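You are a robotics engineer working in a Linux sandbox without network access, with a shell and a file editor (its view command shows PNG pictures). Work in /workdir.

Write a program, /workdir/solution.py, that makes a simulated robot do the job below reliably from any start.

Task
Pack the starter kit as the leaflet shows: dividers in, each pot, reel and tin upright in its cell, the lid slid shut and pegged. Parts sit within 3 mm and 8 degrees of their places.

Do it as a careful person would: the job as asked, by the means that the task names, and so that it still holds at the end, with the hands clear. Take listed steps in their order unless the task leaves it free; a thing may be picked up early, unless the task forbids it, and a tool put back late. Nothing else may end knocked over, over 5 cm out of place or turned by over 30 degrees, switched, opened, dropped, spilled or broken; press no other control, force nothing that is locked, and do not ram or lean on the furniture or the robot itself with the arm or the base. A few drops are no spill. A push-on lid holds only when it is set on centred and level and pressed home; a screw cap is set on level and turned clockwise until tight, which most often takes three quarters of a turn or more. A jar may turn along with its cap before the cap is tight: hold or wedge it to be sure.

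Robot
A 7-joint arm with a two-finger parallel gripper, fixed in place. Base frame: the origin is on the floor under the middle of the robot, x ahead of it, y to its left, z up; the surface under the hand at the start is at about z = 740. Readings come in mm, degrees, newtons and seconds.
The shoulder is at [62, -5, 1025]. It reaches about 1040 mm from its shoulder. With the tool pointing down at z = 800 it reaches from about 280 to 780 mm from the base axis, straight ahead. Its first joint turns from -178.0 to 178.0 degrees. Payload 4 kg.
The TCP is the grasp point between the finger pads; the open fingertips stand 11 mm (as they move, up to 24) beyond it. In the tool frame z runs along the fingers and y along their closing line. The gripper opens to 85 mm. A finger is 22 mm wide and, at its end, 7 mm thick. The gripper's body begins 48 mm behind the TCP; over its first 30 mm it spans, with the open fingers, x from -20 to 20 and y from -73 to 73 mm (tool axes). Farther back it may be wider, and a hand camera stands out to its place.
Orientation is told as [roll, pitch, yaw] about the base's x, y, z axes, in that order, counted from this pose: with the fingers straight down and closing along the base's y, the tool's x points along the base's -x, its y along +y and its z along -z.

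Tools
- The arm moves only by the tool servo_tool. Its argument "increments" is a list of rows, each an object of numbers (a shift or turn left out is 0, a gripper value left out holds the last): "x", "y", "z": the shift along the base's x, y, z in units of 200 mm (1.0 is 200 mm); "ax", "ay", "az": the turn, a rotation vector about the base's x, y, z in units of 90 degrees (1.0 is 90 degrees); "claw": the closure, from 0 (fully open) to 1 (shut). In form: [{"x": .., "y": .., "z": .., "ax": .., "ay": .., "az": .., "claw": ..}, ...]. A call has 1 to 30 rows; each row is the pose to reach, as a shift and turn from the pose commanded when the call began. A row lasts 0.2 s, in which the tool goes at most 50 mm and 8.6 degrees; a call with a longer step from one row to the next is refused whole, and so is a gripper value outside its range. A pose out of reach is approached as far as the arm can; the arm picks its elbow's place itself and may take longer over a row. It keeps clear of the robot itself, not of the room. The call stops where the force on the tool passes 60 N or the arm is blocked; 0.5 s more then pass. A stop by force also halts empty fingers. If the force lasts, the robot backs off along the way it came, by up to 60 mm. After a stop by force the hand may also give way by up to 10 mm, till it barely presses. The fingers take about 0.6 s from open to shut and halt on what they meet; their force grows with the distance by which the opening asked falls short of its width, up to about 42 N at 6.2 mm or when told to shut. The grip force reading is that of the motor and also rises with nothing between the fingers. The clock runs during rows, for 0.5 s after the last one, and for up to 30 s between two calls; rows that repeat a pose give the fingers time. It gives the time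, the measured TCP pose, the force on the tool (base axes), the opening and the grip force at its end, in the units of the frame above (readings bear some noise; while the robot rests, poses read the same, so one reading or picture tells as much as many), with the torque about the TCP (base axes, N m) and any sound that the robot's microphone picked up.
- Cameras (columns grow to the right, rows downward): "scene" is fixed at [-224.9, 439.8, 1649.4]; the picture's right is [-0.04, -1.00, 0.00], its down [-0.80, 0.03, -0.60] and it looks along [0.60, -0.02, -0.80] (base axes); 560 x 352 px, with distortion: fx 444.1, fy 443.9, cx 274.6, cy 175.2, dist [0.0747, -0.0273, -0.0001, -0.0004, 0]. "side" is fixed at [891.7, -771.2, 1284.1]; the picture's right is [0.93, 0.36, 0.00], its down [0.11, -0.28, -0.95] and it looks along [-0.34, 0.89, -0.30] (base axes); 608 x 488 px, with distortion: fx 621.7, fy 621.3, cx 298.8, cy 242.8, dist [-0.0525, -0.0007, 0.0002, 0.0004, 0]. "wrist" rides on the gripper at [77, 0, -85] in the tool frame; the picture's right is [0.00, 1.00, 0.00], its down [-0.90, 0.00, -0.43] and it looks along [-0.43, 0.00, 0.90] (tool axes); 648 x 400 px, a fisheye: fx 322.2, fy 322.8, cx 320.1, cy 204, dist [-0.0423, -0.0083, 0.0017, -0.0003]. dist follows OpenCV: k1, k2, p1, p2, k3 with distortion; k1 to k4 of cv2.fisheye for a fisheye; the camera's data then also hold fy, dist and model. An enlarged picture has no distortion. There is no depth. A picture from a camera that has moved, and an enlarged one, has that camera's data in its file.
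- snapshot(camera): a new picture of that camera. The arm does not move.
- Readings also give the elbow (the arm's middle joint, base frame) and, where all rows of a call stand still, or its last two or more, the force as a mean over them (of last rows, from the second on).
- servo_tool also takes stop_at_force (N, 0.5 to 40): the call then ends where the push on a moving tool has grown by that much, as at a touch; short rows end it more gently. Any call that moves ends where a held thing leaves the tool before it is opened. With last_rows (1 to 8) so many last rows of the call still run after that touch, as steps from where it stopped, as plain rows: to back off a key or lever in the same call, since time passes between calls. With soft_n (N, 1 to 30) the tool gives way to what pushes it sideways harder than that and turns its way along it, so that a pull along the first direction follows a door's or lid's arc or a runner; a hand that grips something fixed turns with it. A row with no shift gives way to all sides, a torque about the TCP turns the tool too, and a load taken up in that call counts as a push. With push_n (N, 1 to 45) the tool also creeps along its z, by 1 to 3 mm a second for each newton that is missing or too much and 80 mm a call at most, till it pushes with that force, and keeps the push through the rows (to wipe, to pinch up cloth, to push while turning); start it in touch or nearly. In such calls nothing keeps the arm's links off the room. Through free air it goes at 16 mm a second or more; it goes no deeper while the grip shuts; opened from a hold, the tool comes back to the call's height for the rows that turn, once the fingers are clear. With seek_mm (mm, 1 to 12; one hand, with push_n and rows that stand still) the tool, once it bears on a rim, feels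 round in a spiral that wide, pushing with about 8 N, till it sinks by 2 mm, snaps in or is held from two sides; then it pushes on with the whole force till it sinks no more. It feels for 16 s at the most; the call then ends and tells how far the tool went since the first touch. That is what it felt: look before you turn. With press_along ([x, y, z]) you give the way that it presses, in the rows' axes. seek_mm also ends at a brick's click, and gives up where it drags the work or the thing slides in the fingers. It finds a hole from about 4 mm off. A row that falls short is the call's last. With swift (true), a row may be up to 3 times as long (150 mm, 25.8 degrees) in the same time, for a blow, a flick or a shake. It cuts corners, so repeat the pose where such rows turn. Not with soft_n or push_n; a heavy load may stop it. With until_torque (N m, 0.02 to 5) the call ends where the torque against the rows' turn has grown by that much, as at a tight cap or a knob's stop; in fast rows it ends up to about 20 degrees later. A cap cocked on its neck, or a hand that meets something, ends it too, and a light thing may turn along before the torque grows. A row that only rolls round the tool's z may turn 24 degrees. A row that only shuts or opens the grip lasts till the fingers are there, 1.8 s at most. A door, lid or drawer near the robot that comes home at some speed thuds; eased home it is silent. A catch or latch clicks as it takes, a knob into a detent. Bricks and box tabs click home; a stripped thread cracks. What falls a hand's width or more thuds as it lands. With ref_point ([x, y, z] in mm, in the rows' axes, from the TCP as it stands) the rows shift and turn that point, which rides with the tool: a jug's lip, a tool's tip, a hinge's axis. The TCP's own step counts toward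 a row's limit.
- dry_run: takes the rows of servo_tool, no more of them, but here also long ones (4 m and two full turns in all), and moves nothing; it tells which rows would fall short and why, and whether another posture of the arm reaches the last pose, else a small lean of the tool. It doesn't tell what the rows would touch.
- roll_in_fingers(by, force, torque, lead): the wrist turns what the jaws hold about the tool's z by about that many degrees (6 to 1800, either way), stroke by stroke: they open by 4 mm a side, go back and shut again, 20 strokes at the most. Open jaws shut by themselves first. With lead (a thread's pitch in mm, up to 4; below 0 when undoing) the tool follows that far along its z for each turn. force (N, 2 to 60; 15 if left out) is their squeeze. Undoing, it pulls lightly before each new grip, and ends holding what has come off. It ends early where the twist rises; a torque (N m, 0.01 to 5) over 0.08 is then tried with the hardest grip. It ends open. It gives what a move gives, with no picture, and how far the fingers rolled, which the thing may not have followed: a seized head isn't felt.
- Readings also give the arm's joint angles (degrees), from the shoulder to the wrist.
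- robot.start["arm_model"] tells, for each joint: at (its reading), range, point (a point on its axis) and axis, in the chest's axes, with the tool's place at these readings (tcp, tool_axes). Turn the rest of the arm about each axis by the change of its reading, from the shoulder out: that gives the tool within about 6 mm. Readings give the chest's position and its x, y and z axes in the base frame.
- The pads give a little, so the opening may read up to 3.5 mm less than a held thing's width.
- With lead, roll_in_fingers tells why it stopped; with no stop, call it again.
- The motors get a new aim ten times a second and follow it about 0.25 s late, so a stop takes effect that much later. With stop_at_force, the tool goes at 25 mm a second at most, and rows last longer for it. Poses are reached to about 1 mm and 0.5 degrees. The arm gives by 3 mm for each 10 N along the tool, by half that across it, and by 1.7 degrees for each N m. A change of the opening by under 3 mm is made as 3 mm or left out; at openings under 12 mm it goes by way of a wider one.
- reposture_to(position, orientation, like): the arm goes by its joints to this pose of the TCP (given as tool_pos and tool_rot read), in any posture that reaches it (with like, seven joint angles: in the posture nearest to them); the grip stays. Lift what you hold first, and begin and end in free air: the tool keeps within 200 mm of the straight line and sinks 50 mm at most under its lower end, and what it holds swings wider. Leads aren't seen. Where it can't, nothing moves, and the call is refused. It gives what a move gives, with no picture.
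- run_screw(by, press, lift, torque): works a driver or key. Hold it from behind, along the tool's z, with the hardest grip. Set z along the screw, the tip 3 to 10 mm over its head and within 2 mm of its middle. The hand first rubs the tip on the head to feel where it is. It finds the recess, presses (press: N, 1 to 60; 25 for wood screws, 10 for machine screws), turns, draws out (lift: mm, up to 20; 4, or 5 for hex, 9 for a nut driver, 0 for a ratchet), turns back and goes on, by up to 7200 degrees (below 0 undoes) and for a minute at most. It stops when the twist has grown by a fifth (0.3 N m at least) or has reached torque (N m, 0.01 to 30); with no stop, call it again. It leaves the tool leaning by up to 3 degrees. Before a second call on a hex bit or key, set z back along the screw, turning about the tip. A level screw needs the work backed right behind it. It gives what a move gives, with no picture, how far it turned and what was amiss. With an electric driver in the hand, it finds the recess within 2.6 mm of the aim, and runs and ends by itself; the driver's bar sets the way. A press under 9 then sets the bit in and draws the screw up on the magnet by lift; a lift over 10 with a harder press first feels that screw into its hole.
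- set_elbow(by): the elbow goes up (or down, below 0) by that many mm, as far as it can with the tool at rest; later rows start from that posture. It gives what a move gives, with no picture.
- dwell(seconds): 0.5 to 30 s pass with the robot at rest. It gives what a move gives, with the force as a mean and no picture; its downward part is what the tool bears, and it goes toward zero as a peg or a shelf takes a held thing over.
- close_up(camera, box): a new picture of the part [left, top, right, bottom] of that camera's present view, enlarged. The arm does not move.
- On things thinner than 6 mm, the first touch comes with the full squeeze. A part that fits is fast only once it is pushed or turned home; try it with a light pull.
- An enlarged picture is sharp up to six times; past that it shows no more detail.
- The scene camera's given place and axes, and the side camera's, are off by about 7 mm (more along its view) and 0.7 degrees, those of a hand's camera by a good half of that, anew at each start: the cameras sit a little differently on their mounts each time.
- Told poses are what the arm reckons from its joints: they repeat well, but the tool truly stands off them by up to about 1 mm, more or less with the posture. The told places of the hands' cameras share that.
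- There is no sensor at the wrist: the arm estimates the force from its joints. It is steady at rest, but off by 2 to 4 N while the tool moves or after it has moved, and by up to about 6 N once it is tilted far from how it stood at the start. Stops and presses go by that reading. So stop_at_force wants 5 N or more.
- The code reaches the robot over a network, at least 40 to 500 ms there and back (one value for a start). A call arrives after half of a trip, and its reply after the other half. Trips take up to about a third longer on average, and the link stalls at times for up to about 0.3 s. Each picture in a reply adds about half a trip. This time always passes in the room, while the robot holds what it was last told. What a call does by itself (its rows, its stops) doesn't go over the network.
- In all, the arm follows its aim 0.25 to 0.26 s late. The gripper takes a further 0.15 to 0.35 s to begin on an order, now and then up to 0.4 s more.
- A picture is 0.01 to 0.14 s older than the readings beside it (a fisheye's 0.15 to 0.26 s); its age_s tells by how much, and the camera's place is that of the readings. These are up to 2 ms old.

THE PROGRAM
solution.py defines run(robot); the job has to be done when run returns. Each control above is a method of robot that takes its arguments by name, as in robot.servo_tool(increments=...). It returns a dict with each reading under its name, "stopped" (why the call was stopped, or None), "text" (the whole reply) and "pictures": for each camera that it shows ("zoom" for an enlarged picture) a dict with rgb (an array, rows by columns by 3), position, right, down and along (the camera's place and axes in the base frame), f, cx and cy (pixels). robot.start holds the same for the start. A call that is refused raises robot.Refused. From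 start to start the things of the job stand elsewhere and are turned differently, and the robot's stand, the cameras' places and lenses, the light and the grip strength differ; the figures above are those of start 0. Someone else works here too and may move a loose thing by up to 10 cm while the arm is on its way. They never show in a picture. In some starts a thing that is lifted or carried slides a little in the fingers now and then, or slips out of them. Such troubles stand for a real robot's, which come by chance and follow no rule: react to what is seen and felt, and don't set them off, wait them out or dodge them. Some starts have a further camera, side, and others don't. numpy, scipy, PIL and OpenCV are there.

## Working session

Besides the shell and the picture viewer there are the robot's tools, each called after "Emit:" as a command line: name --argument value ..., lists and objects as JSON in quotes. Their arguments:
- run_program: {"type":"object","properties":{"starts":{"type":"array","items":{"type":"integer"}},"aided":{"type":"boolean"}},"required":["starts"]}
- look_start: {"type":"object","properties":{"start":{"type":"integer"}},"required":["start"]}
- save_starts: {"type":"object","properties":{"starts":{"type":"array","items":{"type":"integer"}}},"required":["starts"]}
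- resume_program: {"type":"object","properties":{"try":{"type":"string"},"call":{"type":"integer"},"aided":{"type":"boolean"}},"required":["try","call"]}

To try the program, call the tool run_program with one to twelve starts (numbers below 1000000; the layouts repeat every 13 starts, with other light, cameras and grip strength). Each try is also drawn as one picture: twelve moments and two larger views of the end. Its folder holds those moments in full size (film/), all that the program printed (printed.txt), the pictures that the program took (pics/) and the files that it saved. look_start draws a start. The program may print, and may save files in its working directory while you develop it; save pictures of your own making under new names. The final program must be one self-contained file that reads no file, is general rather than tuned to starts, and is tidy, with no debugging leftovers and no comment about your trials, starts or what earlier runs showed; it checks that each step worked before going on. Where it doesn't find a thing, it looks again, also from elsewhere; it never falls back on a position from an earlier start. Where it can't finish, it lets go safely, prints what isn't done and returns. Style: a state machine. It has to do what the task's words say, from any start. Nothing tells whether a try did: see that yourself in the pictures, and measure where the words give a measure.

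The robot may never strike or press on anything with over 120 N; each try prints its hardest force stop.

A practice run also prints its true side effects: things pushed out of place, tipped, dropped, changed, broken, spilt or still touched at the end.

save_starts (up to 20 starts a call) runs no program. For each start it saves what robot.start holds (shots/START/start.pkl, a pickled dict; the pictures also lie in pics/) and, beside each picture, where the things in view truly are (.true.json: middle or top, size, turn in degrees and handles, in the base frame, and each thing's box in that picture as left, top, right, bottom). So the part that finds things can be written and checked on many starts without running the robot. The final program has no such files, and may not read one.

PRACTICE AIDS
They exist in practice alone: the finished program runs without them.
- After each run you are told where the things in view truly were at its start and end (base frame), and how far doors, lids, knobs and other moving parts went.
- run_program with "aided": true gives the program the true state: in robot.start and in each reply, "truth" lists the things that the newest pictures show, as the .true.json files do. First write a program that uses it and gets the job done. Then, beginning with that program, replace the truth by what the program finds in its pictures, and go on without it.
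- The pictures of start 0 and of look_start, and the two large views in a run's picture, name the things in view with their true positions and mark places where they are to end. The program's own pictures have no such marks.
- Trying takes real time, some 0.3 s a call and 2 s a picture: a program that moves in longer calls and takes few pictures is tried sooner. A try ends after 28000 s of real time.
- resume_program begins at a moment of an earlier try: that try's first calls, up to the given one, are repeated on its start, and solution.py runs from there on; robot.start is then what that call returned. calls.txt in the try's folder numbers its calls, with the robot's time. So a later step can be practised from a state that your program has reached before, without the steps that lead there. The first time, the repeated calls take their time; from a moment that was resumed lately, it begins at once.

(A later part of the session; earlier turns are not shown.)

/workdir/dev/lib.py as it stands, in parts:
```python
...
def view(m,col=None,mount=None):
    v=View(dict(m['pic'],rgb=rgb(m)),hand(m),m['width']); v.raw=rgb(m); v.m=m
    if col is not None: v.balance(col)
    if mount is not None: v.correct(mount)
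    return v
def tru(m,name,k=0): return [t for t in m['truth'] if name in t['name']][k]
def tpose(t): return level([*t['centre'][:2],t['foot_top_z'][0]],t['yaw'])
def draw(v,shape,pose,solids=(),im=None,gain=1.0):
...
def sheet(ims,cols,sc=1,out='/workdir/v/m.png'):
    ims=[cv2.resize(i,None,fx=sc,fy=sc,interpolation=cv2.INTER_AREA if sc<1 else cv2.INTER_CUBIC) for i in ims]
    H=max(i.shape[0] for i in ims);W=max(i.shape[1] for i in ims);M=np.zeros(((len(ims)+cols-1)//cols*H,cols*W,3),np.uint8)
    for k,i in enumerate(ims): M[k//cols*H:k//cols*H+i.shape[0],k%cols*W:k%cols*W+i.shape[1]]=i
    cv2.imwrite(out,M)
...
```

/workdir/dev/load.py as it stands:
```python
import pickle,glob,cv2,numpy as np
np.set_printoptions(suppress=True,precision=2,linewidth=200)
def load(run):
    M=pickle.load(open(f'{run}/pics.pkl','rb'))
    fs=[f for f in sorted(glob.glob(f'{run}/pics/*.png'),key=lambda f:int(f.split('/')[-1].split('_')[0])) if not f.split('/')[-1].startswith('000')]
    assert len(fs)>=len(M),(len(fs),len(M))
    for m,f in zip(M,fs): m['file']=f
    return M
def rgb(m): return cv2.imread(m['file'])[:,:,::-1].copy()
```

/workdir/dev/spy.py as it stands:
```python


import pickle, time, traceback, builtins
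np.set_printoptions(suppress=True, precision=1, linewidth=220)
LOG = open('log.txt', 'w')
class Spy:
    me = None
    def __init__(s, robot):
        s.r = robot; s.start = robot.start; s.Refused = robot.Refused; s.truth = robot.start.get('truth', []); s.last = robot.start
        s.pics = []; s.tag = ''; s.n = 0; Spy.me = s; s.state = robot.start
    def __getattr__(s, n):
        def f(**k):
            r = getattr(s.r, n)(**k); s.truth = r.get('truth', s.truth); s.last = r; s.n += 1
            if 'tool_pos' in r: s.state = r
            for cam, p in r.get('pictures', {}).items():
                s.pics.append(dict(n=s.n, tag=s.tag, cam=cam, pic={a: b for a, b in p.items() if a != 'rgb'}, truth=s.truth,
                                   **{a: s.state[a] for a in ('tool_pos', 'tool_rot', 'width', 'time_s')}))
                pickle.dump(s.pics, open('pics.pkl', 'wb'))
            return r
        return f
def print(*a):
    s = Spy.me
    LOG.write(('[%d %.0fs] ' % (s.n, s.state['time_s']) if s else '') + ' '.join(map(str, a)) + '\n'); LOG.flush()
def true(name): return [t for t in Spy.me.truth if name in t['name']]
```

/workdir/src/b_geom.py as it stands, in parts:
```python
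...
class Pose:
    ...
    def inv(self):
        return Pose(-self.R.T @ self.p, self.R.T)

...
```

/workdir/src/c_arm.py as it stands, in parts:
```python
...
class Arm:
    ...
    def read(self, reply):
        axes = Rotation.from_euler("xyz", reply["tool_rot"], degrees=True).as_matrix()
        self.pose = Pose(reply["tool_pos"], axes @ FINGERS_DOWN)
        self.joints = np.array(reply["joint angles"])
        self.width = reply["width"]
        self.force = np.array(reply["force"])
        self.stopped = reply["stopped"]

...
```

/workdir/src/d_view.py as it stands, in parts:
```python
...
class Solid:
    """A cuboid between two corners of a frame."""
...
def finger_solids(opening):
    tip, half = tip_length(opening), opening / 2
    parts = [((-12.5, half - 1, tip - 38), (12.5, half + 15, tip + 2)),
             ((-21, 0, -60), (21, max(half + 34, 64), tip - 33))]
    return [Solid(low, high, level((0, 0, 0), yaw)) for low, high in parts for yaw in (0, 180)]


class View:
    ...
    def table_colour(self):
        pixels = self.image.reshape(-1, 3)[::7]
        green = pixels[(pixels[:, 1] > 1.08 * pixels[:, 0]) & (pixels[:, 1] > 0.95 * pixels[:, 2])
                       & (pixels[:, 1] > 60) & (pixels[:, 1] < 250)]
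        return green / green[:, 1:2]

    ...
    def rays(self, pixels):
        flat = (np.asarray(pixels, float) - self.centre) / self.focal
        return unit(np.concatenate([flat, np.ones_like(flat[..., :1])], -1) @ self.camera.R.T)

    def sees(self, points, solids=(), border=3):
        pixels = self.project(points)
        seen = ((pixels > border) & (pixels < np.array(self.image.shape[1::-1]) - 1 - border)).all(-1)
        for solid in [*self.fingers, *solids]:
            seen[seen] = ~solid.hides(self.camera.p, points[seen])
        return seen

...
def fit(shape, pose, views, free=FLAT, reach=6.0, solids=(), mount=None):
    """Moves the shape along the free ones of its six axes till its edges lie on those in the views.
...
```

```bash
cd /workdir && for s in 5 3 7; do echo == $s; cat runs/010_start$s/log.txt | cut -c1-170; done
```

```text
== 5
[23 48s] calib [ 1.3  0.1  3.4 -0.1  0.   0.2] [0.98, 0.89, 1.0, 1.0, 0.94, 1.0] err [-0.3 -0.5  0. ] -0.1
[26 55s] divider 0.95 err [ 0.6 -1.2  0. ] 0.6
[31 63s]  grip [ 0.3  0.  34.3] [0.  0.  0.1] 4.0
[32 63s]  in hand 1.00 [1.93, 0.32, -0.74] [-0.02, 6.69, 0.3]
[34 67s] box 0.99 [0.16, 0.08] 0.01
[34 67s]  in hand 0.95 [-0.15, 0.29, -0.08] [0.03, 0.16, 0.17]
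[35 69s]    hover [-3.26, -0.68, 54.42] [-0.01, 2.7, -0.01] f [-0.3  0.4 -0.8] [0.12, 0.17, -0.02] 
[36 70s]    low end [-2.69, -0.19, 44.02] [-0.01, 2.6, -0.01] f [-1.   1.2 -0.4] [0.23, 0.03, -0.07] 
[37 72s]    touch [0.63, -0.03, 44.42] [-0.01, 2.6, -0.01] f [-1.8  1.  -0.7] [0.24, 0.03, -0.1] 
[38 74s]    level [0.72, -0.2, 40.2] [-0.2, 0.2, -0.01] f [-1.3  0.7 -0.3] [0.16, -0.04, -0.07] 
[39 78s]    down [0.13, -0.67, 0.3] [-0.3, -0.0, 0.09] f [ 1.  -0.6  2.3] [0.0, 0.05, 0.17] 
[42 81s] box 1.00 [-0.56, -0.32] 0.01
[42 81s] result long divider at [-0.3  0.9] yaw 0 tilt 0 z [748.0, 776.0]
[46 92s] divider 0.97 err [ 0.1 -0.3  0. ] 0.4
[51 100s]  grip [-14.6  -0.   34.4] [0.1 0.2 0. ] 4.0
[52 100s]  in hand 0.95 [0.02, -0.25, 0.97] [0.16, 0.18, -0.17]
[54 105s] box 0.94 [-0.1, 0.51] 0.08
[54 105s]  in hand 0.95 [-1.27, 0.2, -0.7] [0.12, 0.35, 0.05]
[55 107s]    hover [-2.82, -0.12, 65.69] [-0.11, 4.9, 0.32] f [-2.   0.5  0.5] [0.16, -0.17, -0.02] 
[56 108s]    low end [-2.4, -0.1, 55.19] [-0.11, 4.9, 0.22] f [-0.7  0.3 -0.2] [0.08, -0.04, 0.01] 
[57 110s]    touch [0.78, -0.37, 55.09] [-0.11, 4.9, 0.22] f [-1.2  0.2 -0.5] [0.07, -0.1, 0.01] 
[58 112s]    level [1.23, -0.53, 50.65] [0.0, -0.2, 0.21] f [-1.3  0.3  0. ] [0.06, -0.12, -0.06] 
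[59 116s]    down [0.13, 0.19, -0.0] [0.0, -0.0, 0.21] f [-0.1  0.6  3.5] [-0.04, 0.07, 0.03] 
[62 120s] box 0.98 [0.12, 0.26] -0.1
[62 120s] result short divider at [-0.1 -0.5] yaw 0 tilt 0 z [748.0, 776.0]
[65 126s] divider 0.91 err [-0.7 -0.2  0. ] 0.4
[70 135s]  grip [-15.  -0.  34.] [ 0.1 -0.1  0.2] 4.0
[71 135s]  in hand 0.91 [-0.26, 0.21, 0.78] [0.07, 0.13, -0.13]
[72 139s] Traceback (most recent call last):
  File "solution.py", line 973, in run
    robot.tag = p.name; job.pack_divider(p)
                        ~~~~~~~~~~~~~~~~^^^
  File "solution.py", line 901, in pack_divider
    hand.travel(hover)
    ~~~~~~~~~~~^^^^^^^
  File "solution.py", line 739, in travel
    self.must(arm.follow(arm.steps(arm.aim, first, 25) + across + arm.steps(across[-1], goal, 25), opening))
    ~~~~~~~~~^^^^^^^^^^^^^^^^^^^^^^^^^^^^^^^^^^^^^^^^^^^^^^^^^^^^^^^^^^^^^^^^^^^^^^^^^^^^^^^^^^^^^^^^^^^^^^^
  File "solution.py", line 748, in must
    self.check_hold()
    ~~~~~~~~~~~~~~~^^
  File "solution.py", line 757, in check_hold
    raise Trouble(f"the {part.name} slipped out of the fingers")
<run_path>.Trouble: the short divider slipped out of the fingers

== 3
[23 42s] calib [ 0.1 -0.5 -1.8  0.1  0.2 -0.4] [0.96, 0.8, 0.81, 0.89, 0.98, 0.75] err [-0.2 -0.1  0. ] 0.0
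[26 48s] divider 0.90 err [-0.5 -0.4  0. ] -0.6
[31 54s]  grip [-0.1  0.  33.9] [-0.2 -0.2  0.2] 4.0
[32 54s]  in hand 0.93 [1.53, 0.09, -1.91] [0.86, 6.03, 0.26]
[34 58s] box 0.79 [-0.18, -0.16] -0.08
[34 58s]  in hand 0.98 [0.69, 0.02, -1.51] [-0.05, 0.36, 0.01]
[35 59s]    hover [-2.68, -0.68, 54.53] [-0.21, 2.3, -0.07] f [ 0.7 -0.1  0. ] [0.02, 0.08, -0.11] 
[36 60s]    low end [-2.43, 0.49, 44.13] [0.09, 2.6, -0.07] f [ 0.3  0.8 -0.9] [-0.05, 0.13, 0.11] 
[37 62s]    touch [0.07, -0.29, 44.54] [0.09, 2.8, -0.07] f [-2.3  1.2 -0.4] [-0.05, 0.09, 0.06] 
[38 63s]    level [0.59, 0.08, 39.6] [-0.0, 0.0, -0.07] f [-1.1  0.7 -0.8] [0.04, 0.0, -0.06] 
[39 67s]    down [0.43, -0.2, -0.2] [0.0, -0.2, 0.03] f [ 0.4 -0.2  1.5] [-0.25, 0.12, -0.08] 
[42 70s] box 0.97 [0.35, 0.76] 0.08
[42 70s] result long divider at [-0.1 -1.5] yaw 0 tilt 0 z [748.0, 776.0]
[45 75s] divider 0.86 err [-0.  -0.8  0. ] -0.6
[50 81s]  grip [-15.1  -0.   33.7] [ 0.1  0.  -0. ] 4.0
[51 81s]  in hand 0.82 [1.92, 0.24, 3.58] [0.41, 0.88, -0.23]
[53 85s] box 0.96 [0.41, -0.61] 0.0
[53 85s]  in hand 0.93 [-0.44, -0.87, -2.93] [-0.08, -0.16, 0.82]
[54 86s]    hover [-2.39, -0.41, 65.75] [-0.1, 4.7, 0.12] f [ 0.4 -0.4  0. ] [-0.02, 0.24, -0.11] 
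[55 88s]    low end [-2.67, -0.21, 54.95] [-0.0, 4.7, 0.11] f [-0.4  1.2 -0.4] [-0.03, -0.1, 0.0] 
[56 89s]    touch [1.32, -0.35, 55.41] [-0.0, 4.9, 0.11] f [-2.6  0.4  1.4] [0.16, -0.06, -0.08] 
[57 91s]    level [1.52, 0.0, 51.0] [-0.0, 0.0, 0.11] f [ 0.6 -0.  -1.1] [-0.02, 0.14, -0.09] 
[58 94s]    down [-0.09, -0.53, 17.93] [0.1, 0.1, 0.21] f [-1.5  0.8  1.4] [-0.04, -0.11, 0.09] stopped in row 15: the force o
[61 97s] box 0.97 [-0.7, -1.17] 0.69
[61 97s] result short divider at [-0.3 -1.1] yaw 0 tilt 0 z [748.0, 776.0]
[64 102s] divider 0.88 err [-0.1  0.9  0. ] -0.5
[69 109s]  grip [-15.2  -0.   33.4] [ 0.2 -0.   0.1] 4.0
[70 109s]  in hand 0.88 [-1.31, 0.24, 2.12] [0.64, 3.12, -0.37]
[72 113s] box 0.93 [-0.69, 0.26] -0.02
[72 113s]  in hand 0.87 [-0.84, -0.79, 0.14] [0.19, 0.03, 0.7]
[73 114s]    hover [-2.17, 0.27, 66.06] [0.1, 4.7, -0.32] f [-0.  -0.6 -1.1] [0.02, 0.31, -0.12] 
[74 115s]    low end [-2.32, -0.18, 55.06] [0.1, 4.7, -0.22] f [ 1.6 -0.4  0.4] [-0.18, 0.42, 0.05] 
[75 116s]    touch [1.23, -0.01, 54.79] [0.1, 4.8, -0.22] f [ 0.1  0.8 -0.2] [-0.22, 0.06, 0.08] 
[76 118s]    level [1.39, 0.05, 50.65] [0.0, 0.2, -0.31] f [ 0.5 -0.2  0.6] [-0.1, 0.23, -0.14] 
[77 122s]    down [0.26, 0.46, -0.05] [-0.0, 0.2, -0.21] f [-0.7  0.6  2.7] [0.01, 0.15, 0.0] 
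[80 125s] box 0.81 [0.72, -0.99] -0.01
[80 125s] result short divider at [-0.6  0.4] yaw 0 tilt 0 z [748.0, 776.0]
[83 131s] divider 0.88 err [-0.9 -0.4  0. ] -0.6
[88 137s]  grip [-15.1   0.   34.3] [-0.  -0.1  0. ] 4.0
[89 137s]  in hand 0.69 [-1.72, 0.27, 2.07] [0.62, 6.17, -0.22]
[91 141s] box 0.95 [0.01, 1.05] 0.12
[91 141s]  in hand 0.88 [-0.48, 1.28, 0.99] [1.26, 0.09, -1.06]
[92 142s]    hover [-2.04, 0.35, 65.64] [-0.1, 5.0, -0.03] f [-0.9 -0.3 -0.9] [0.22, 0.12, -0.1] 
[93 144s]    low end [-1.62, 0.2, 54.84] [-0.1, 5.0, -0.03] f [ 0.4 -0.1 -1.1] [-0.04, 0.22, 0.04] 
[94 145s]    touch [1.07, -0.33, 55.17] [-0.1, 5.1, -0.03] f [-1.1 -0.8 -0.1] [0.06, 0.23, -0.01] 
[95 147s]    level [1.48, -0.07, 51.28] [0.0, 0.3, -0.13] f [-0.6  0.8  0.2] [-0.04, -0.07, 0.06] 
[96 151s]    down [0.34, 0.02, -0.15] [0.0, 0.2, -0.13] f [-0.4 -0.4  4.5] [0.1, 0.14, -0.06] 
[99 154s] box 1.00 [-0.45, -0.48] -0.12
[99 154s] result short divider at [ 0.3 -0.2] yaw 0 tilt 0 z [748.0, 776.0]
== 7
[24 43s] calib [-3.2 -6.2  4.3  0.3 -0.  -0. ] [0.97, 0.88, 0.97, 0.96, 0.83, 0.99] err [-0.4  0.3  0. ] -0.2
[27 49s] divider 0.85 err [-0.2  0.3  0. ] -0.4
[32 56s]  grip [-0.3  0.  34.5] [ 0.   0.  -0.1] 4.0
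[33 56s]  in hand 0.90 [-0.56, 0.46, 2.51] [-0.79, 6.27, -0.75]
[35 61s] box 0.99 [0.32, 0.2] 0.01
[35 61s]  in hand 0.98 [-0.65, -0.27, 1.06] [-1.0, 0.85, -0.28]
[36 62s]    hover [-2.64, -0.77, 54.84] [-0.09, 2.4, -0.09] f [-0.8 -1.1  0.2] [0.01, 0.03, 0.02] 
[37 63s]    low end [-2.23, -0.13, 44.24] [-0.09, 2.3, -0.09] f [ 0.6 -2.1 -1.4] [-0.3, 0.09, 0.04] 
[38 64s]    touch [0.9, -0.05, 44.24] [-0.09, 2.4, -0.09] f [-0.6 -1.4 -0.3] [-0.09, 0.01, 0.16] 
[39 66s]    level [0.88, -0.07, 39.6] [0.0, 0.2, 0.01] f [-1.3 -0.4  0. ] [0.05, -0.02, 0.02] 
[40 70s]    down [-0.11, -0.41, -0.1] [-0.1, 0.2, 0.01] f [-1.4 -0.7  3.4] [0.1, 0.15, 0.15] 
[43 73s] box 1.00 [-0.01, 0.08] -0.04
[43 73s] result long divider at [0.3 0.5] yaw 0 tilt 0 z [748.0, 776.0]
[46 79s] divider 0.95 err [-0.6 -0.2  0. ] -0.2
[51 86s]  grip [-15.    0.   34.1] [0.  0.2 0.1] 4.0
[52 86s]  in hand 0.87 [1.75, 0.28, 5.06] [-0.29, 1.01, 0.02]
[55 92s] box 0.91 [0.01, 3.87] 0.07
[55 92s]  in hand 0.98 [-0.06, -1.4, 1.18] [-0.01, 0.65, 1.49]
[56 93s]    hover [-2.12, -0.3, 65.55] [0.09, 5.0, 0.1] f [ 1.  -0.1 -0.4] [-0.1, 0.04, 0.08] 
[57 95s]    low end [-1.81, -0.3, 58.35] [0.09, 4.7, 0.1] f [-1.6 -1.6  4.5] [0.11, -0.11, 0.02] 
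[58 96s]    touch [1.1, -0.15, 57.88] [0.09, 4.8, 0.1] f [-1.8 -0.7  6.1] [0.07, -0.28, 0.12] 
[59 98s]    level [2.37, 0.13, 53.42] [0.0, -0.3, -0.09] f [0.8 0.  3.8] [0.06, -0.08, -0.03] 
[60 101s]    down [1.24, 0.04, 30.02] [0.1, -0.3, -0.09] f [ 1.8 -0.5  0.4] [-0.12, 0.22, 0.12] stopped in row 12: the force o
[63 104s] box 0.94 [0.25, 0.18] -0.02
[63 104s] result short divider at [0.3 1.9] yaw 0 tilt 34 z [748.0, 829.0]
[67 112s] divider 0.91 err [-1.   0.2  0. ] -0.0
[72 119s]  grip [-14.9   0.   33.7] [-0.1  0.3  0.1] 4.0
[73 119s]  in hand 0.93 [0.57, 0.01, 2.22] [-0.03, 0.93, -0.1]
[75 124s] box 0.96 [-0.52, -0.1] -0.06
[75 124s]  in hand 0.96 [-0.51, -1.51, 0.53] [-0.08, 0.62, 1.31]
[76 125s]    hover [-3.32, 0.26, 65.23] [-0.11, 5.3, 0.06] f [ 0.  -1.4 -1.4] [0.08, 0.09, 0.1] 
[77 126s]    low end [-3.03, 0.05, 58.11] [-0.11, 4.9, 0.06] f [-0.6  0.7  4.6] [-0.27, 0.01, 0.02] 
[78 128s]    touch [0.03, -0.28, 57.74] [-0.21, 5.0, 0.06] f [-1.5 -0.2  4.7] [-0.06, -0.09, 0.06] 
[79 129s]    level [0.46, -0.13, 52.92] [-0.1, -0.3, -0.05] f [-0.7 -0.3  3.3] [0.03, 0.01, 0.1] 
[80 132s]    down [0.46, -0.07, 30.32] [0.0, -0.3, -0.05] f [ 1.1 -0.8 -1.2] [-0.04, 0.01, 0.1] stopped in row 12: the force o
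[83 136s] box 0.99 [0.27, 0.16] 0.05
[83 136s] result short divider at [1.  1.3] yaw 0 tilt 34 z [748.0, 829.0]
[86 142s] divider 0.87 err [-1.  1.  0.] 0.1
[91 149s]  grip [-14.4   0.   33.8] [-0.1  0.4 -0. ] 4.0
[92 149s]  in hand 0.91 [1.14, -0.11, 3.75] [-0.26, 0.84, -0.35]
[94 154s] box 0.95 [-0.05, -0.08] -0.02
[94 154s]  in hand 0.97 [-0.72, -1.86, 0.15] [-0.5, 0.39, 1.55]
[95 155s]    hover [-2.73, -0.06, 65.68] [-0.0, 4.9, 0.17] f [ 0.4 -0.4  0.2] [-0.14, -0.08, 0.07] 
[96 156s]    low end [-2.7, -0.4, 57.99] [-0.1, 4.6, 0.18] f [-2.8 -0.4  5.8] [0.16, -0.26, 0.01] 
[97 158s]    touch [0.14, -0.32, 57.62] [-0.1, 4.7, 0.18] f [-2.5 -0.7  3.8] [-0.13, -0.21, -0.06] 
[98 159s]    level [0.85, -0.32, 52.15] [-0.1, -0.2, 0.18] f [-1.3  0.1  4.8] [-0.03, -0.08, 0.17] 
[99 162s]    down [0.02, -0.13, 29.6] [-0.1, 0.0, -0.02] f [0.6 0.6 0.4] [-0.28, 0.09, 0.13] stopped in row 12: the force o
[102 166s] box 0.97 [-0.16, 0.07] 0.09
[102 166s] result short divider at [1.  1.5] yaw -1 tilt 34 z [748.0, 828.0]
```

```bash
cd /workdir && cat > dev/t4.py <<'E'
exec(open('/workdir/dev/lib.py').read())
import sys
ims=[]
for r,sel in (('runs/010_start7',(33,35,52,55)),('runs/010_start3',(34,51,53,91))):
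    M=load(r); col=np.median(np.vstack([view(m).table_colour() for m in M if m['tag']=='survey']),0)
    V=[view(m,col) for m in M if m['tag']=='calib']; mount=np.zeros(6); P,sh=fit(Box,tpose(tru(M[5],'kit box')),V,reach=12,mount=mount)
    for m in M:
        if m['n'] in sel:
            v=view(m,col,mount); Q,s=fit(Box,P,[v],reach=5); print(m['n'],s,(P.inv()@Q).p); ims.append(draw(v,Box,P,gain=1.3))
sheet(ims,4,0.75)
E
python dev/t4.py
```

```text
33 0.0 [0. 0. 0.]
35 0.9666666666666667 [0.33 0.21 0.  ]
52 0.0 [0. 0. 0.]
55 0.914793489863203 [0.33 4.16 0.  ]
34 0.7816333519310001 [-0.18 -0.16  0.  ]
51 1.0 [0.03 0.44 0.  ]
53 0.9928778161679335 [ 0.61 -4.2   0.  ]
91 0.9359547446497669 [-0.08 -0.86  0.  ]
```

View /workdir/v/m.png

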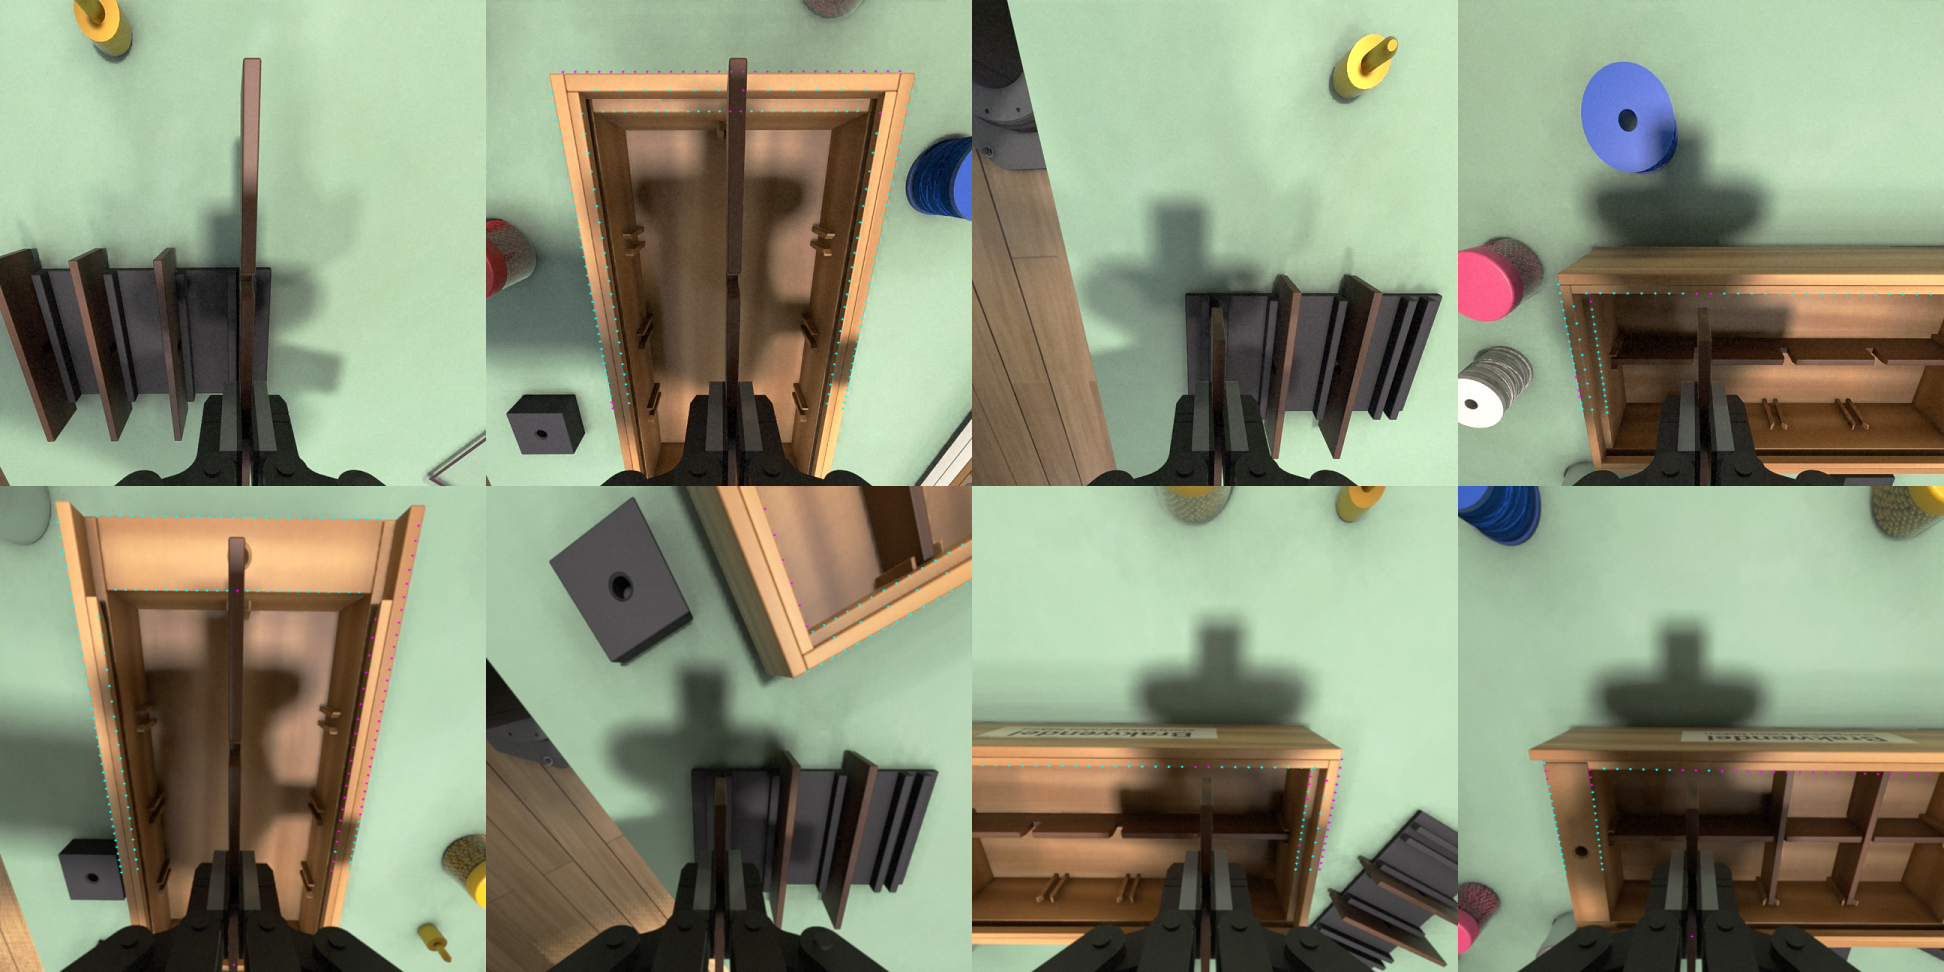

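```bash
cd /workdir && cat runs/007_start*/printed.txt runs/008_start*/log.txt runs/006*/printed.txt 2>/dev/null | grep -v MOVED | grep -v '\[\]$' | grep '@' | sed 's/stopped in row/row/; s/: the held thing left the tool; the commanded pose is now the measured one//' | sed "s/'name': '[a-z ]*', //; s/'size': \[[0-9., ]*\], //" | cut -c1-250; tail -5 runs/010_start5/calls.txt | cut -c1-400; cat > dev/t5.py <<'E'
exec(open('/workdir/dev/lib.py').read())
M=load('runs/010_start7'); ims=[]
col=np.median(np.vstack([view(m).table_colour() for m in M if m['tag']=='survey']),0)
V=[view(m,col) for m in M if m['tag']=='calib']; mount=np.zeros(6); P,sh=fit(Box,tpose(tru(M[5],'kit box')),V,reach=12,mount=mount)
for m in [M[1],M[5]]+[m for m in M if m['n'] in(27,35)]:
    v=view(m,col,mount); g=np.stack(np.meshgrid(np.arange(648),np.arange(648)),-1); pts=v.camera.p+400*v.rays(g)
    hid=~v.sees(pts.reshape(-1,3),border=-5).reshape(648,648); im=v.raw[:,:,::-1].copy()
    cv2.drawContours(im,cv2.findContours(hid.astype(np.uint8),cv2.RETR_LIST,1)[0],-1,(0,0,255),1); ims.append(im[330:])
sheet(ims,2,1)
E
python - <<'E'
s=open('/workdir/src/d_view.py').read()
i=s.index('    parts = [((-12.5'); j=s.index('    return [Solid(low')
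s=s[:i]+'''    parts = [((-12.5, half - 1.5, tip - 39), (12.5, half + 9, tip + 1.5)),
             ((-9, half, tip - 39), (9, half + 15, tip - 3)),
             ((-15, half / 2 - 2, tip - 55), (15, half + 24, tip - 36)),
             ((-21, 0, -70), (21, max(half + 34, 66), tip - 52))]
'''+s[j:]
open('/workdir/src/d_view.py','w').write(s)
E
python dev/t5.py
```

```text
red bead pot [-18. -72.  33.] t0 y31 w0.0 ['lift@72 [-18. -72.  63.] t0 y31 w0.0 ', "LOST {'centre': [489.0, 634.0, 760.0], 'yaw': -29.0, 'tilt': 0, 'foot_top_z': [740.0, 780.0]}"]
yellow bead pot [ 1. -0. 34.] t0 y-45 w37.2 ['carry@89 [ 2. -1. 37.] t0 y-44 w37.2 ']
short divider [ 0. -0. 24.] t0 y-179 w4.1 ['carry@46 [-6. 65. 98.] t81 y-115 w0.0 row 10', "LOST {'centre': [549.0, 509.0, 782.0], 'yaw': 10.0, 'tilt': 81, 'foot_top_z': [750.0, 814.0]}topped in row 10: the held thing left the tool; the commanded pos
pink bead pot [-1. -1. 33.] t0 y-20 w37.7 ['back@143 [ 0. -1. 36.] t0 y-25 w37.2 ']
white thread reel [ 0.  0. 33.] t0 y97 w37.2 ['back@174 [-0. -1. 36.] t0 y98 w37.2 ']
white thread reel [ 0.  1. 33.] t0 y-39 w37.6 ['back@166 [-41. -16. 100.] t0 y-43 w0.0 row 4', "LOST {'centre': [479.0, 484.0, 768.0], 'yaw': 136.0, 'tilt': 0, 'foot_top_z': [748.0, 788.0]}topped in row 4: the held thing left the tool; the commanded 
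purple bead pot [-0.  0. 33.] t0 y118 w37.2 ['up@161 [ 1.  0. 37.] t0 y117 w37.2 ']
green bead pot [-1.  1. 33.] t0 y81 w37.2 ['lift@122 [ 1. 13. 63.] t0 y79 w13.1 row 2', "LOST {'centre': [229.0, 413.0, 760.0], 'yaw': 19.0, 'tilt': 0, 'foot_top_z': [740.0, 780.0]}topped in row 2: the held thing left the tool; the commanded pose is 
short divider [-0.  1. 25.] t0 y0 w4.0 ['up@42 [  0.  -0. 120.] t0 y0 w0.0 row 5', "LOST {'centre': [579.0, 61.0, 759.0], 'yaw': -46.0, 'tilt': 0, 'foot_top_z': [745.0, 773.0]}topped in row 5: the held thing left the tool; the commanded pose is now t
yellow bead pot [-1. -0. 33.] t0 y55 w37.5 ['up@88 [ -0. -28. 121.] t0 y56 w26.4 row 4', "LOST {'centre': [137.0, 669.0, 760.0], 'yaw': 11.0, 'tilt': 0, 'foot_top_z': [740.0, 780.0]}topped in row 4: the held thing left the tool; the commanded pose is
green bead pot [ 0. -1. 34.] t0 y-67 w37.5 ['down@110 [ 1. -1. 55.] t0 y-64 w20.1 row 5', "LOST {'centre': [161.0, 591.0, 760.0], 'yaw': -140.0, 'tilt': 0, 'foot_top_z': [740.0, 780.0]}topped in row 5: the held thing left the tool; the commanded pose
white thread reel [-0. -0. 13.] t0 y98 w37.2 ['back@185 [-1.  0. 18.] t0 y98 w37.2 ']
red bead pot [-0. -0. 13.] t0 y171 w37.2 ['lift@71 [ 5.  6. 44.] t0 y169 w0.0 row 2', 'LOST [[277.0, 315.0, 760.0], 5.0, 0]']
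68 131.5 s servo_tool
69 133.0 s servo_tool
70 134.6 s servo_tool
71 135.0 s close_up
72 138.7 s servo_tool
```

View /workdir/v/m.png

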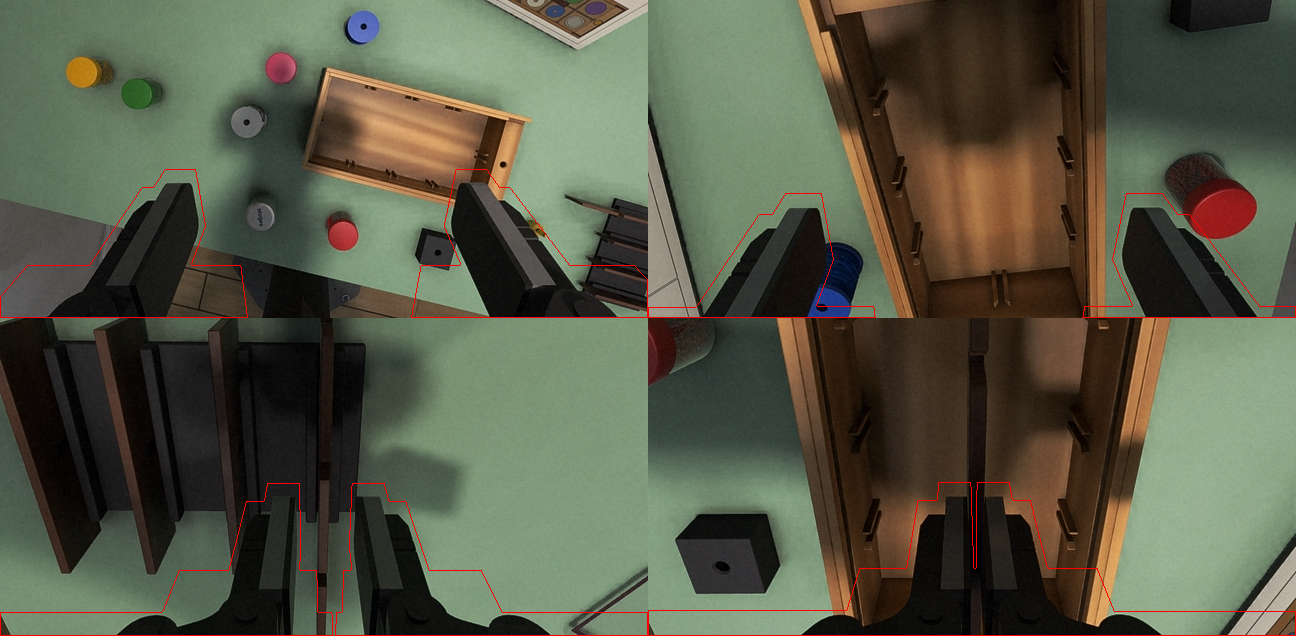

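```bash
cd /workdir && wc -l src/*.py dev/*.py && cat build.sh && cat src/a_head.py src/b_geom.py src/c_arm.py
```

```text
   13 src/a_head.py
   86 src/b_geom.py
  131 src/c_arm.py
  218 src/d_view.py
  142 src/e_shapes.py
   70 src/f_scene.py
  143 src/h_hand.py
  120 src/i_job.py
   58 dev/base.py
   29 dev/drive.py
   17 dev/e1.py
   38 dev/e2.py
   29 dev/e3.py
   44 dev/e4.py
   47 dev/e5.py
   35 dev/e6.py
   29 dev/g1.py
   12 dev/g2.py
   22 dev/g3.py
   42 dev/lib.py
    9 dev/load.py
   24 dev/spy.py
   15 dev/t1.py
   23 dev/t2.py
   16 dev/t3.py
   10 dev/t4.py
    9 dev/t5.py
   54 dev/vis0.py
 1485 total
#!/bin/bash
# usage: build.sh [driver]  (no driver: the final program)
cd /workdir
if [ -z "$1" ]; then cat src/*.py > solution.py; else cat src/*.py dev/spy.py dev/$1.py > solution.py; fi
python -m py_compile solution.py && wc -l solution.py
"""Packs the starter kit: dividers, pots, reels and tin, sliding lid and locking peg.

The job runs as a state machine (class Job). Everything is found with the hand camera,
by fitting edge models of the parts to its pictures. Lengths are in mm, angles in degrees.
"""
import itertools

import cv2
import numpy as np
from scipy.ndimage import gaussian_filter1d, maximum_filter
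from scipy.optimize import least_squares, linear_sum_assignment
from scipy.spatial.transform import Rotation


# ---------------------------------------------------------------- geometry

X, Y, Z = np.eye(3)
FINGERS_DOWN = np.diag([-1.0, 1.0, -1.0])


class Trouble(Exception):
    """A step did not work as planned; the state machine looks again and tries anew."""


def turn(vector):
    """Rotation matrix of a rotation vector in degrees."""
    return cv2.Rodrigues(np.radians(np.asarray(vector, float)))[0]


def turn_vector(matrix):
    return Rotation.from_matrix(matrix).as_rotvec(degrees=True)


def wrap(angle, period=360.0):
    return (angle + period / 2) % period - period / 2


def unit(v):
    return v / np.maximum(np.linalg.norm(v, axis=-1, keepdims=True), 1e-12)


def heading(v):
    return float(np.degrees(np.arctan2(v[1], v[0])))


def direction(angle):
    return np.array([np.cos(np.radians(angle)), np.sin(np.radians(angle)), 0.0])


def angle_between(a, b):
    return float(np.degrees(np.arccos(np.clip(unit(a) @ unit(b), -1, 1))))


def swing(a, b):
    """The smallest rotation that takes direction a to direction b."""
    return turn(unit(np.cross(a, b)) * angle_between(a, b))


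class Pose:
    """A place p and axes R. pose @ pose chains frames, pose(points) maps points out of the frame."""

    def __init__(self, p=(0, 0, 0), R=np.eye(3)):
        self.p, self.R = np.array(p, float), np.array(R, float)

    def __matmul__(self, other):
        return Pose(self(other.p), self.R @ other.R)

    def __call__(self, points):
        return np.asarray(points, float) @ self.R.T + self.p

    def inv(self):
        return Pose(-self.R.T @ self.p, self.R.T)

    def shifted(self, by):
        return Pose(self.p + by, self.R)

    def raised(self, by):
        return self.shifted(by * Z)

    def at_height(self, z):
        return self.raised(z - self.p[2])

    def nudged(self, six):
        """Shifted and turned along its own axes."""
        return self @ Pose(six[:3], turn(six[3:6]))

    @property
    def yaw(self):
        return heading(self.R[:, 0])


def level(p, yaw=0.0):
    return Pose(p, turn(yaw * Z))


def hand_axes(yaw, tilt=0.0):
    """Fingers down, turned by yaw, then tilted about their closing line (above 0 lifts the camera)."""
    return turn(yaw * Z) @ turn(tilt * Y) @ FINGERS_DOWN


# ---------------------------------------------------------------- the arm

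UPPER_ARM, FOREARM, WRIST_TO_TCP = 421.0, 314.0, 310.0
FULL_OPENING = 85.0


def tip_length(opening):
    """How far the fingertips stand beyond the TCP."""
    return float(np.sqrt(57.2 ** 2 - (opening / 2 - 5.5) ** 2) - 32.7)


class Arm:
    """Moves the arm by servo_tool and keeps its last readings."""

    def __init__(self, robot):
        self.robot = robot
        model = robot.start["arm_model"]
        self.shoulder = np.array(robot.start["chest position"]) + [*model["point"][0][:2], 0.0]
        self.read(robot.start)
        self.aim = self.pose

    def read(self, reply):
        axes = Rotation.from_euler("xyz", reply["tool_rot"], degrees=True).as_matrix()
        self.pose = Pose(reply["tool_pos"], axes @ FINGERS_DOWN)
        self.joints = np.array(reply["joint angles"])
        self.width = reply["width"]
        self.force = np.array(reply["force"])
        self.stopped = reply["stopped"]

    def azimuth(self, p):
        return heading(p - self.shoulder)

    def radius(self, p):
        return float(np.hypot(*(p - self.shoulder)[:2]))

    def around(self, radius, azimuth, z):
        return np.array([*(self.shoulder + radius * direction(azimuth))[:2], z])

    def posture(self, pose):
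        """Shoulder-to-wrist distance, wrist bend and last joint's angle, with the elbow up."""
        along = pose.R[:, 2]
        span = pose.p - WRIST_TO_TCP * along - self.shoulder
        reach = np.linalg.norm(span)
        cosine = (UPPER_ARM ** 2 + reach ** 2 - FOREARM ** 2) / (2 * UPPER_ARM * reach)
        lift = np.degrees(np.arccos(np.clip(cosine, -1, 1)))
        elbow = UPPER_ARM * turn(lift * unit(np.cross(span, Z))) @ unit(span)
        hinge = unit(np.cross(along, span - elbow))
        spin = np.degrees(np.arctan2(np.cross(pose.R[:, 1], hinge) @ along, pose.R[:, 1] @ hinge))
        return reach, angle_between(span - elbow, along), spin

    def reaches(self, pose, most=722.0):
        reach, bend, spin = self.posture(pose)
        return 270 < reach < most and 12 < bend < 110 and abs(spin) < 158

    def route(self, start, goal, polar=False):
        """The way from start to goal as a function of 0..1; the last joint keeps off its stop."""
        leans = [turn_vector(swing(-Z, pose.R[:, 2])) for pose in (start, goal)]
        yaws = [heading((turn(-lean) @ pose.R @ FINGERS_DOWN)[:, 0])
                for lean, pose in zip(leans, (start, goal))]
        sweep = wrap(self.azimuth(goal.p) - self.azimuth(start.p))
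        expected = self.posture(goal)[2] - self.posture(start)[2] + sweep
        twist = wrap(yaws[1] - yaws[0])
        if abs(twist) > 20:
            twist = expected + wrap(twist - expected)

        def pose_at(s):
            p = start.p + s * (goal.p - start.p)
            if polar:
                p = self.around((1 - s) * self.radius(start.p) + s * self.radius(goal.p),
                                self.azimuth(start.p) + s * sweep, p[2])
            return Pose(p, turn((1 - s) * leans[0] + s * leans[1]) @ hand_axes(yaws[0] + s * twist))
        return pose_at

    def steps(self, start, goal, step, polar=False):
        """Poses from start to goal, at most step apart, eased in and out on longer ways."""
        pose_at = self.route(start, goal, polar)
        probes = [pose_at(s) for s in np.linspace(0, 1, 9)]
        rows = 8 * max(max(np.linalg.norm(b.p - a.p) / step,
                           np.linalg.norm(turn_vector(b.R @ a.R.T)) / min(7.5, step))
                       for a, b in zip(probes, probes[1:]))
        weights = np.ones(int(rows) + 1)
        if step > 10 and rows > 1:
            weights = np.r_[0.4, weights, 0.4]
        return [pose_at(s) for s in np.cumsum(weights) / weights.sum()]

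    def follow(self, poses, opening=None, **options):
        """Runs through the poses. True if it was not stopped."""
        for chunk in np.array_split(np.arange(len(poses)), (len(poses) + 29) // 30):
            rows = []
            for index in chunk:
                shift = (poses[index].p - self.aim.p) / 200
                twist = turn_vector(poses[index].R @ self.aim.R.T) / 90
                rows.append(dict(zip(("x", "y", "z", "ax", "ay", "az"), map(float, [*shift, *twist]))))
                if opening is not None:
                    rows[-1]["claw"] = float(np.clip(1 - opening / FULL_OPENING, 0, 1))
            self.read(self.robot.servo_tool(increments=rows, **options))
            if self.stopped:
                self.aim = self.pose
                return False
            self.aim = poses[chunk[-1]]
        return True

    def line(self, *goals, step=30.0, **options):
        """Goes through the goals in straight lines. True if it was not stopped."""
        poses = [self.aim]
        for goal in goals:
            poses += self.steps(poses[-1], goal, step)
        return self.follow(poses[1:], **options)

    def settle(self):
        """In free air the arm stands close to its aim: keeps the remembered aim from drifting."""
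        miss = self.pose.p - self.aim.p
        twist = turn_vector(self.pose.R @ self.aim.R.T)
        share = 1.0 if np.linalg.norm(miss) > 2.5 or np.linalg.norm(twist) > 1.5 else 0.25
        self.aim = Pose(self.aim.p + share * miss, turn(share * twist) @ self.aim.R)

    def open_to(self, opening):
        self.follow([self.aim], opening=opening)

    def raise_elbow(self):
        self.read(self.robot.set_elbow(by=300))

    def unwind(self, pose):
        """Goes to the pose by its joints, ending with the elbow up and the last joint mid-range."""
        angles = Rotation.from_matrix(pose.R @ FINGERS_DOWN).as_euler("xyz", degrees=True)
        like = [self.azimuth(pose.p), 20.0, 0.0, 80.0, 0.0, 70.0, float(self.posture(pose)[2])]
        self.read(self.robot.reposture_to(position=pose.p.tolist(), orientation=angles.tolist(), like=like))
        self.aim = pose
        self.settle()
```

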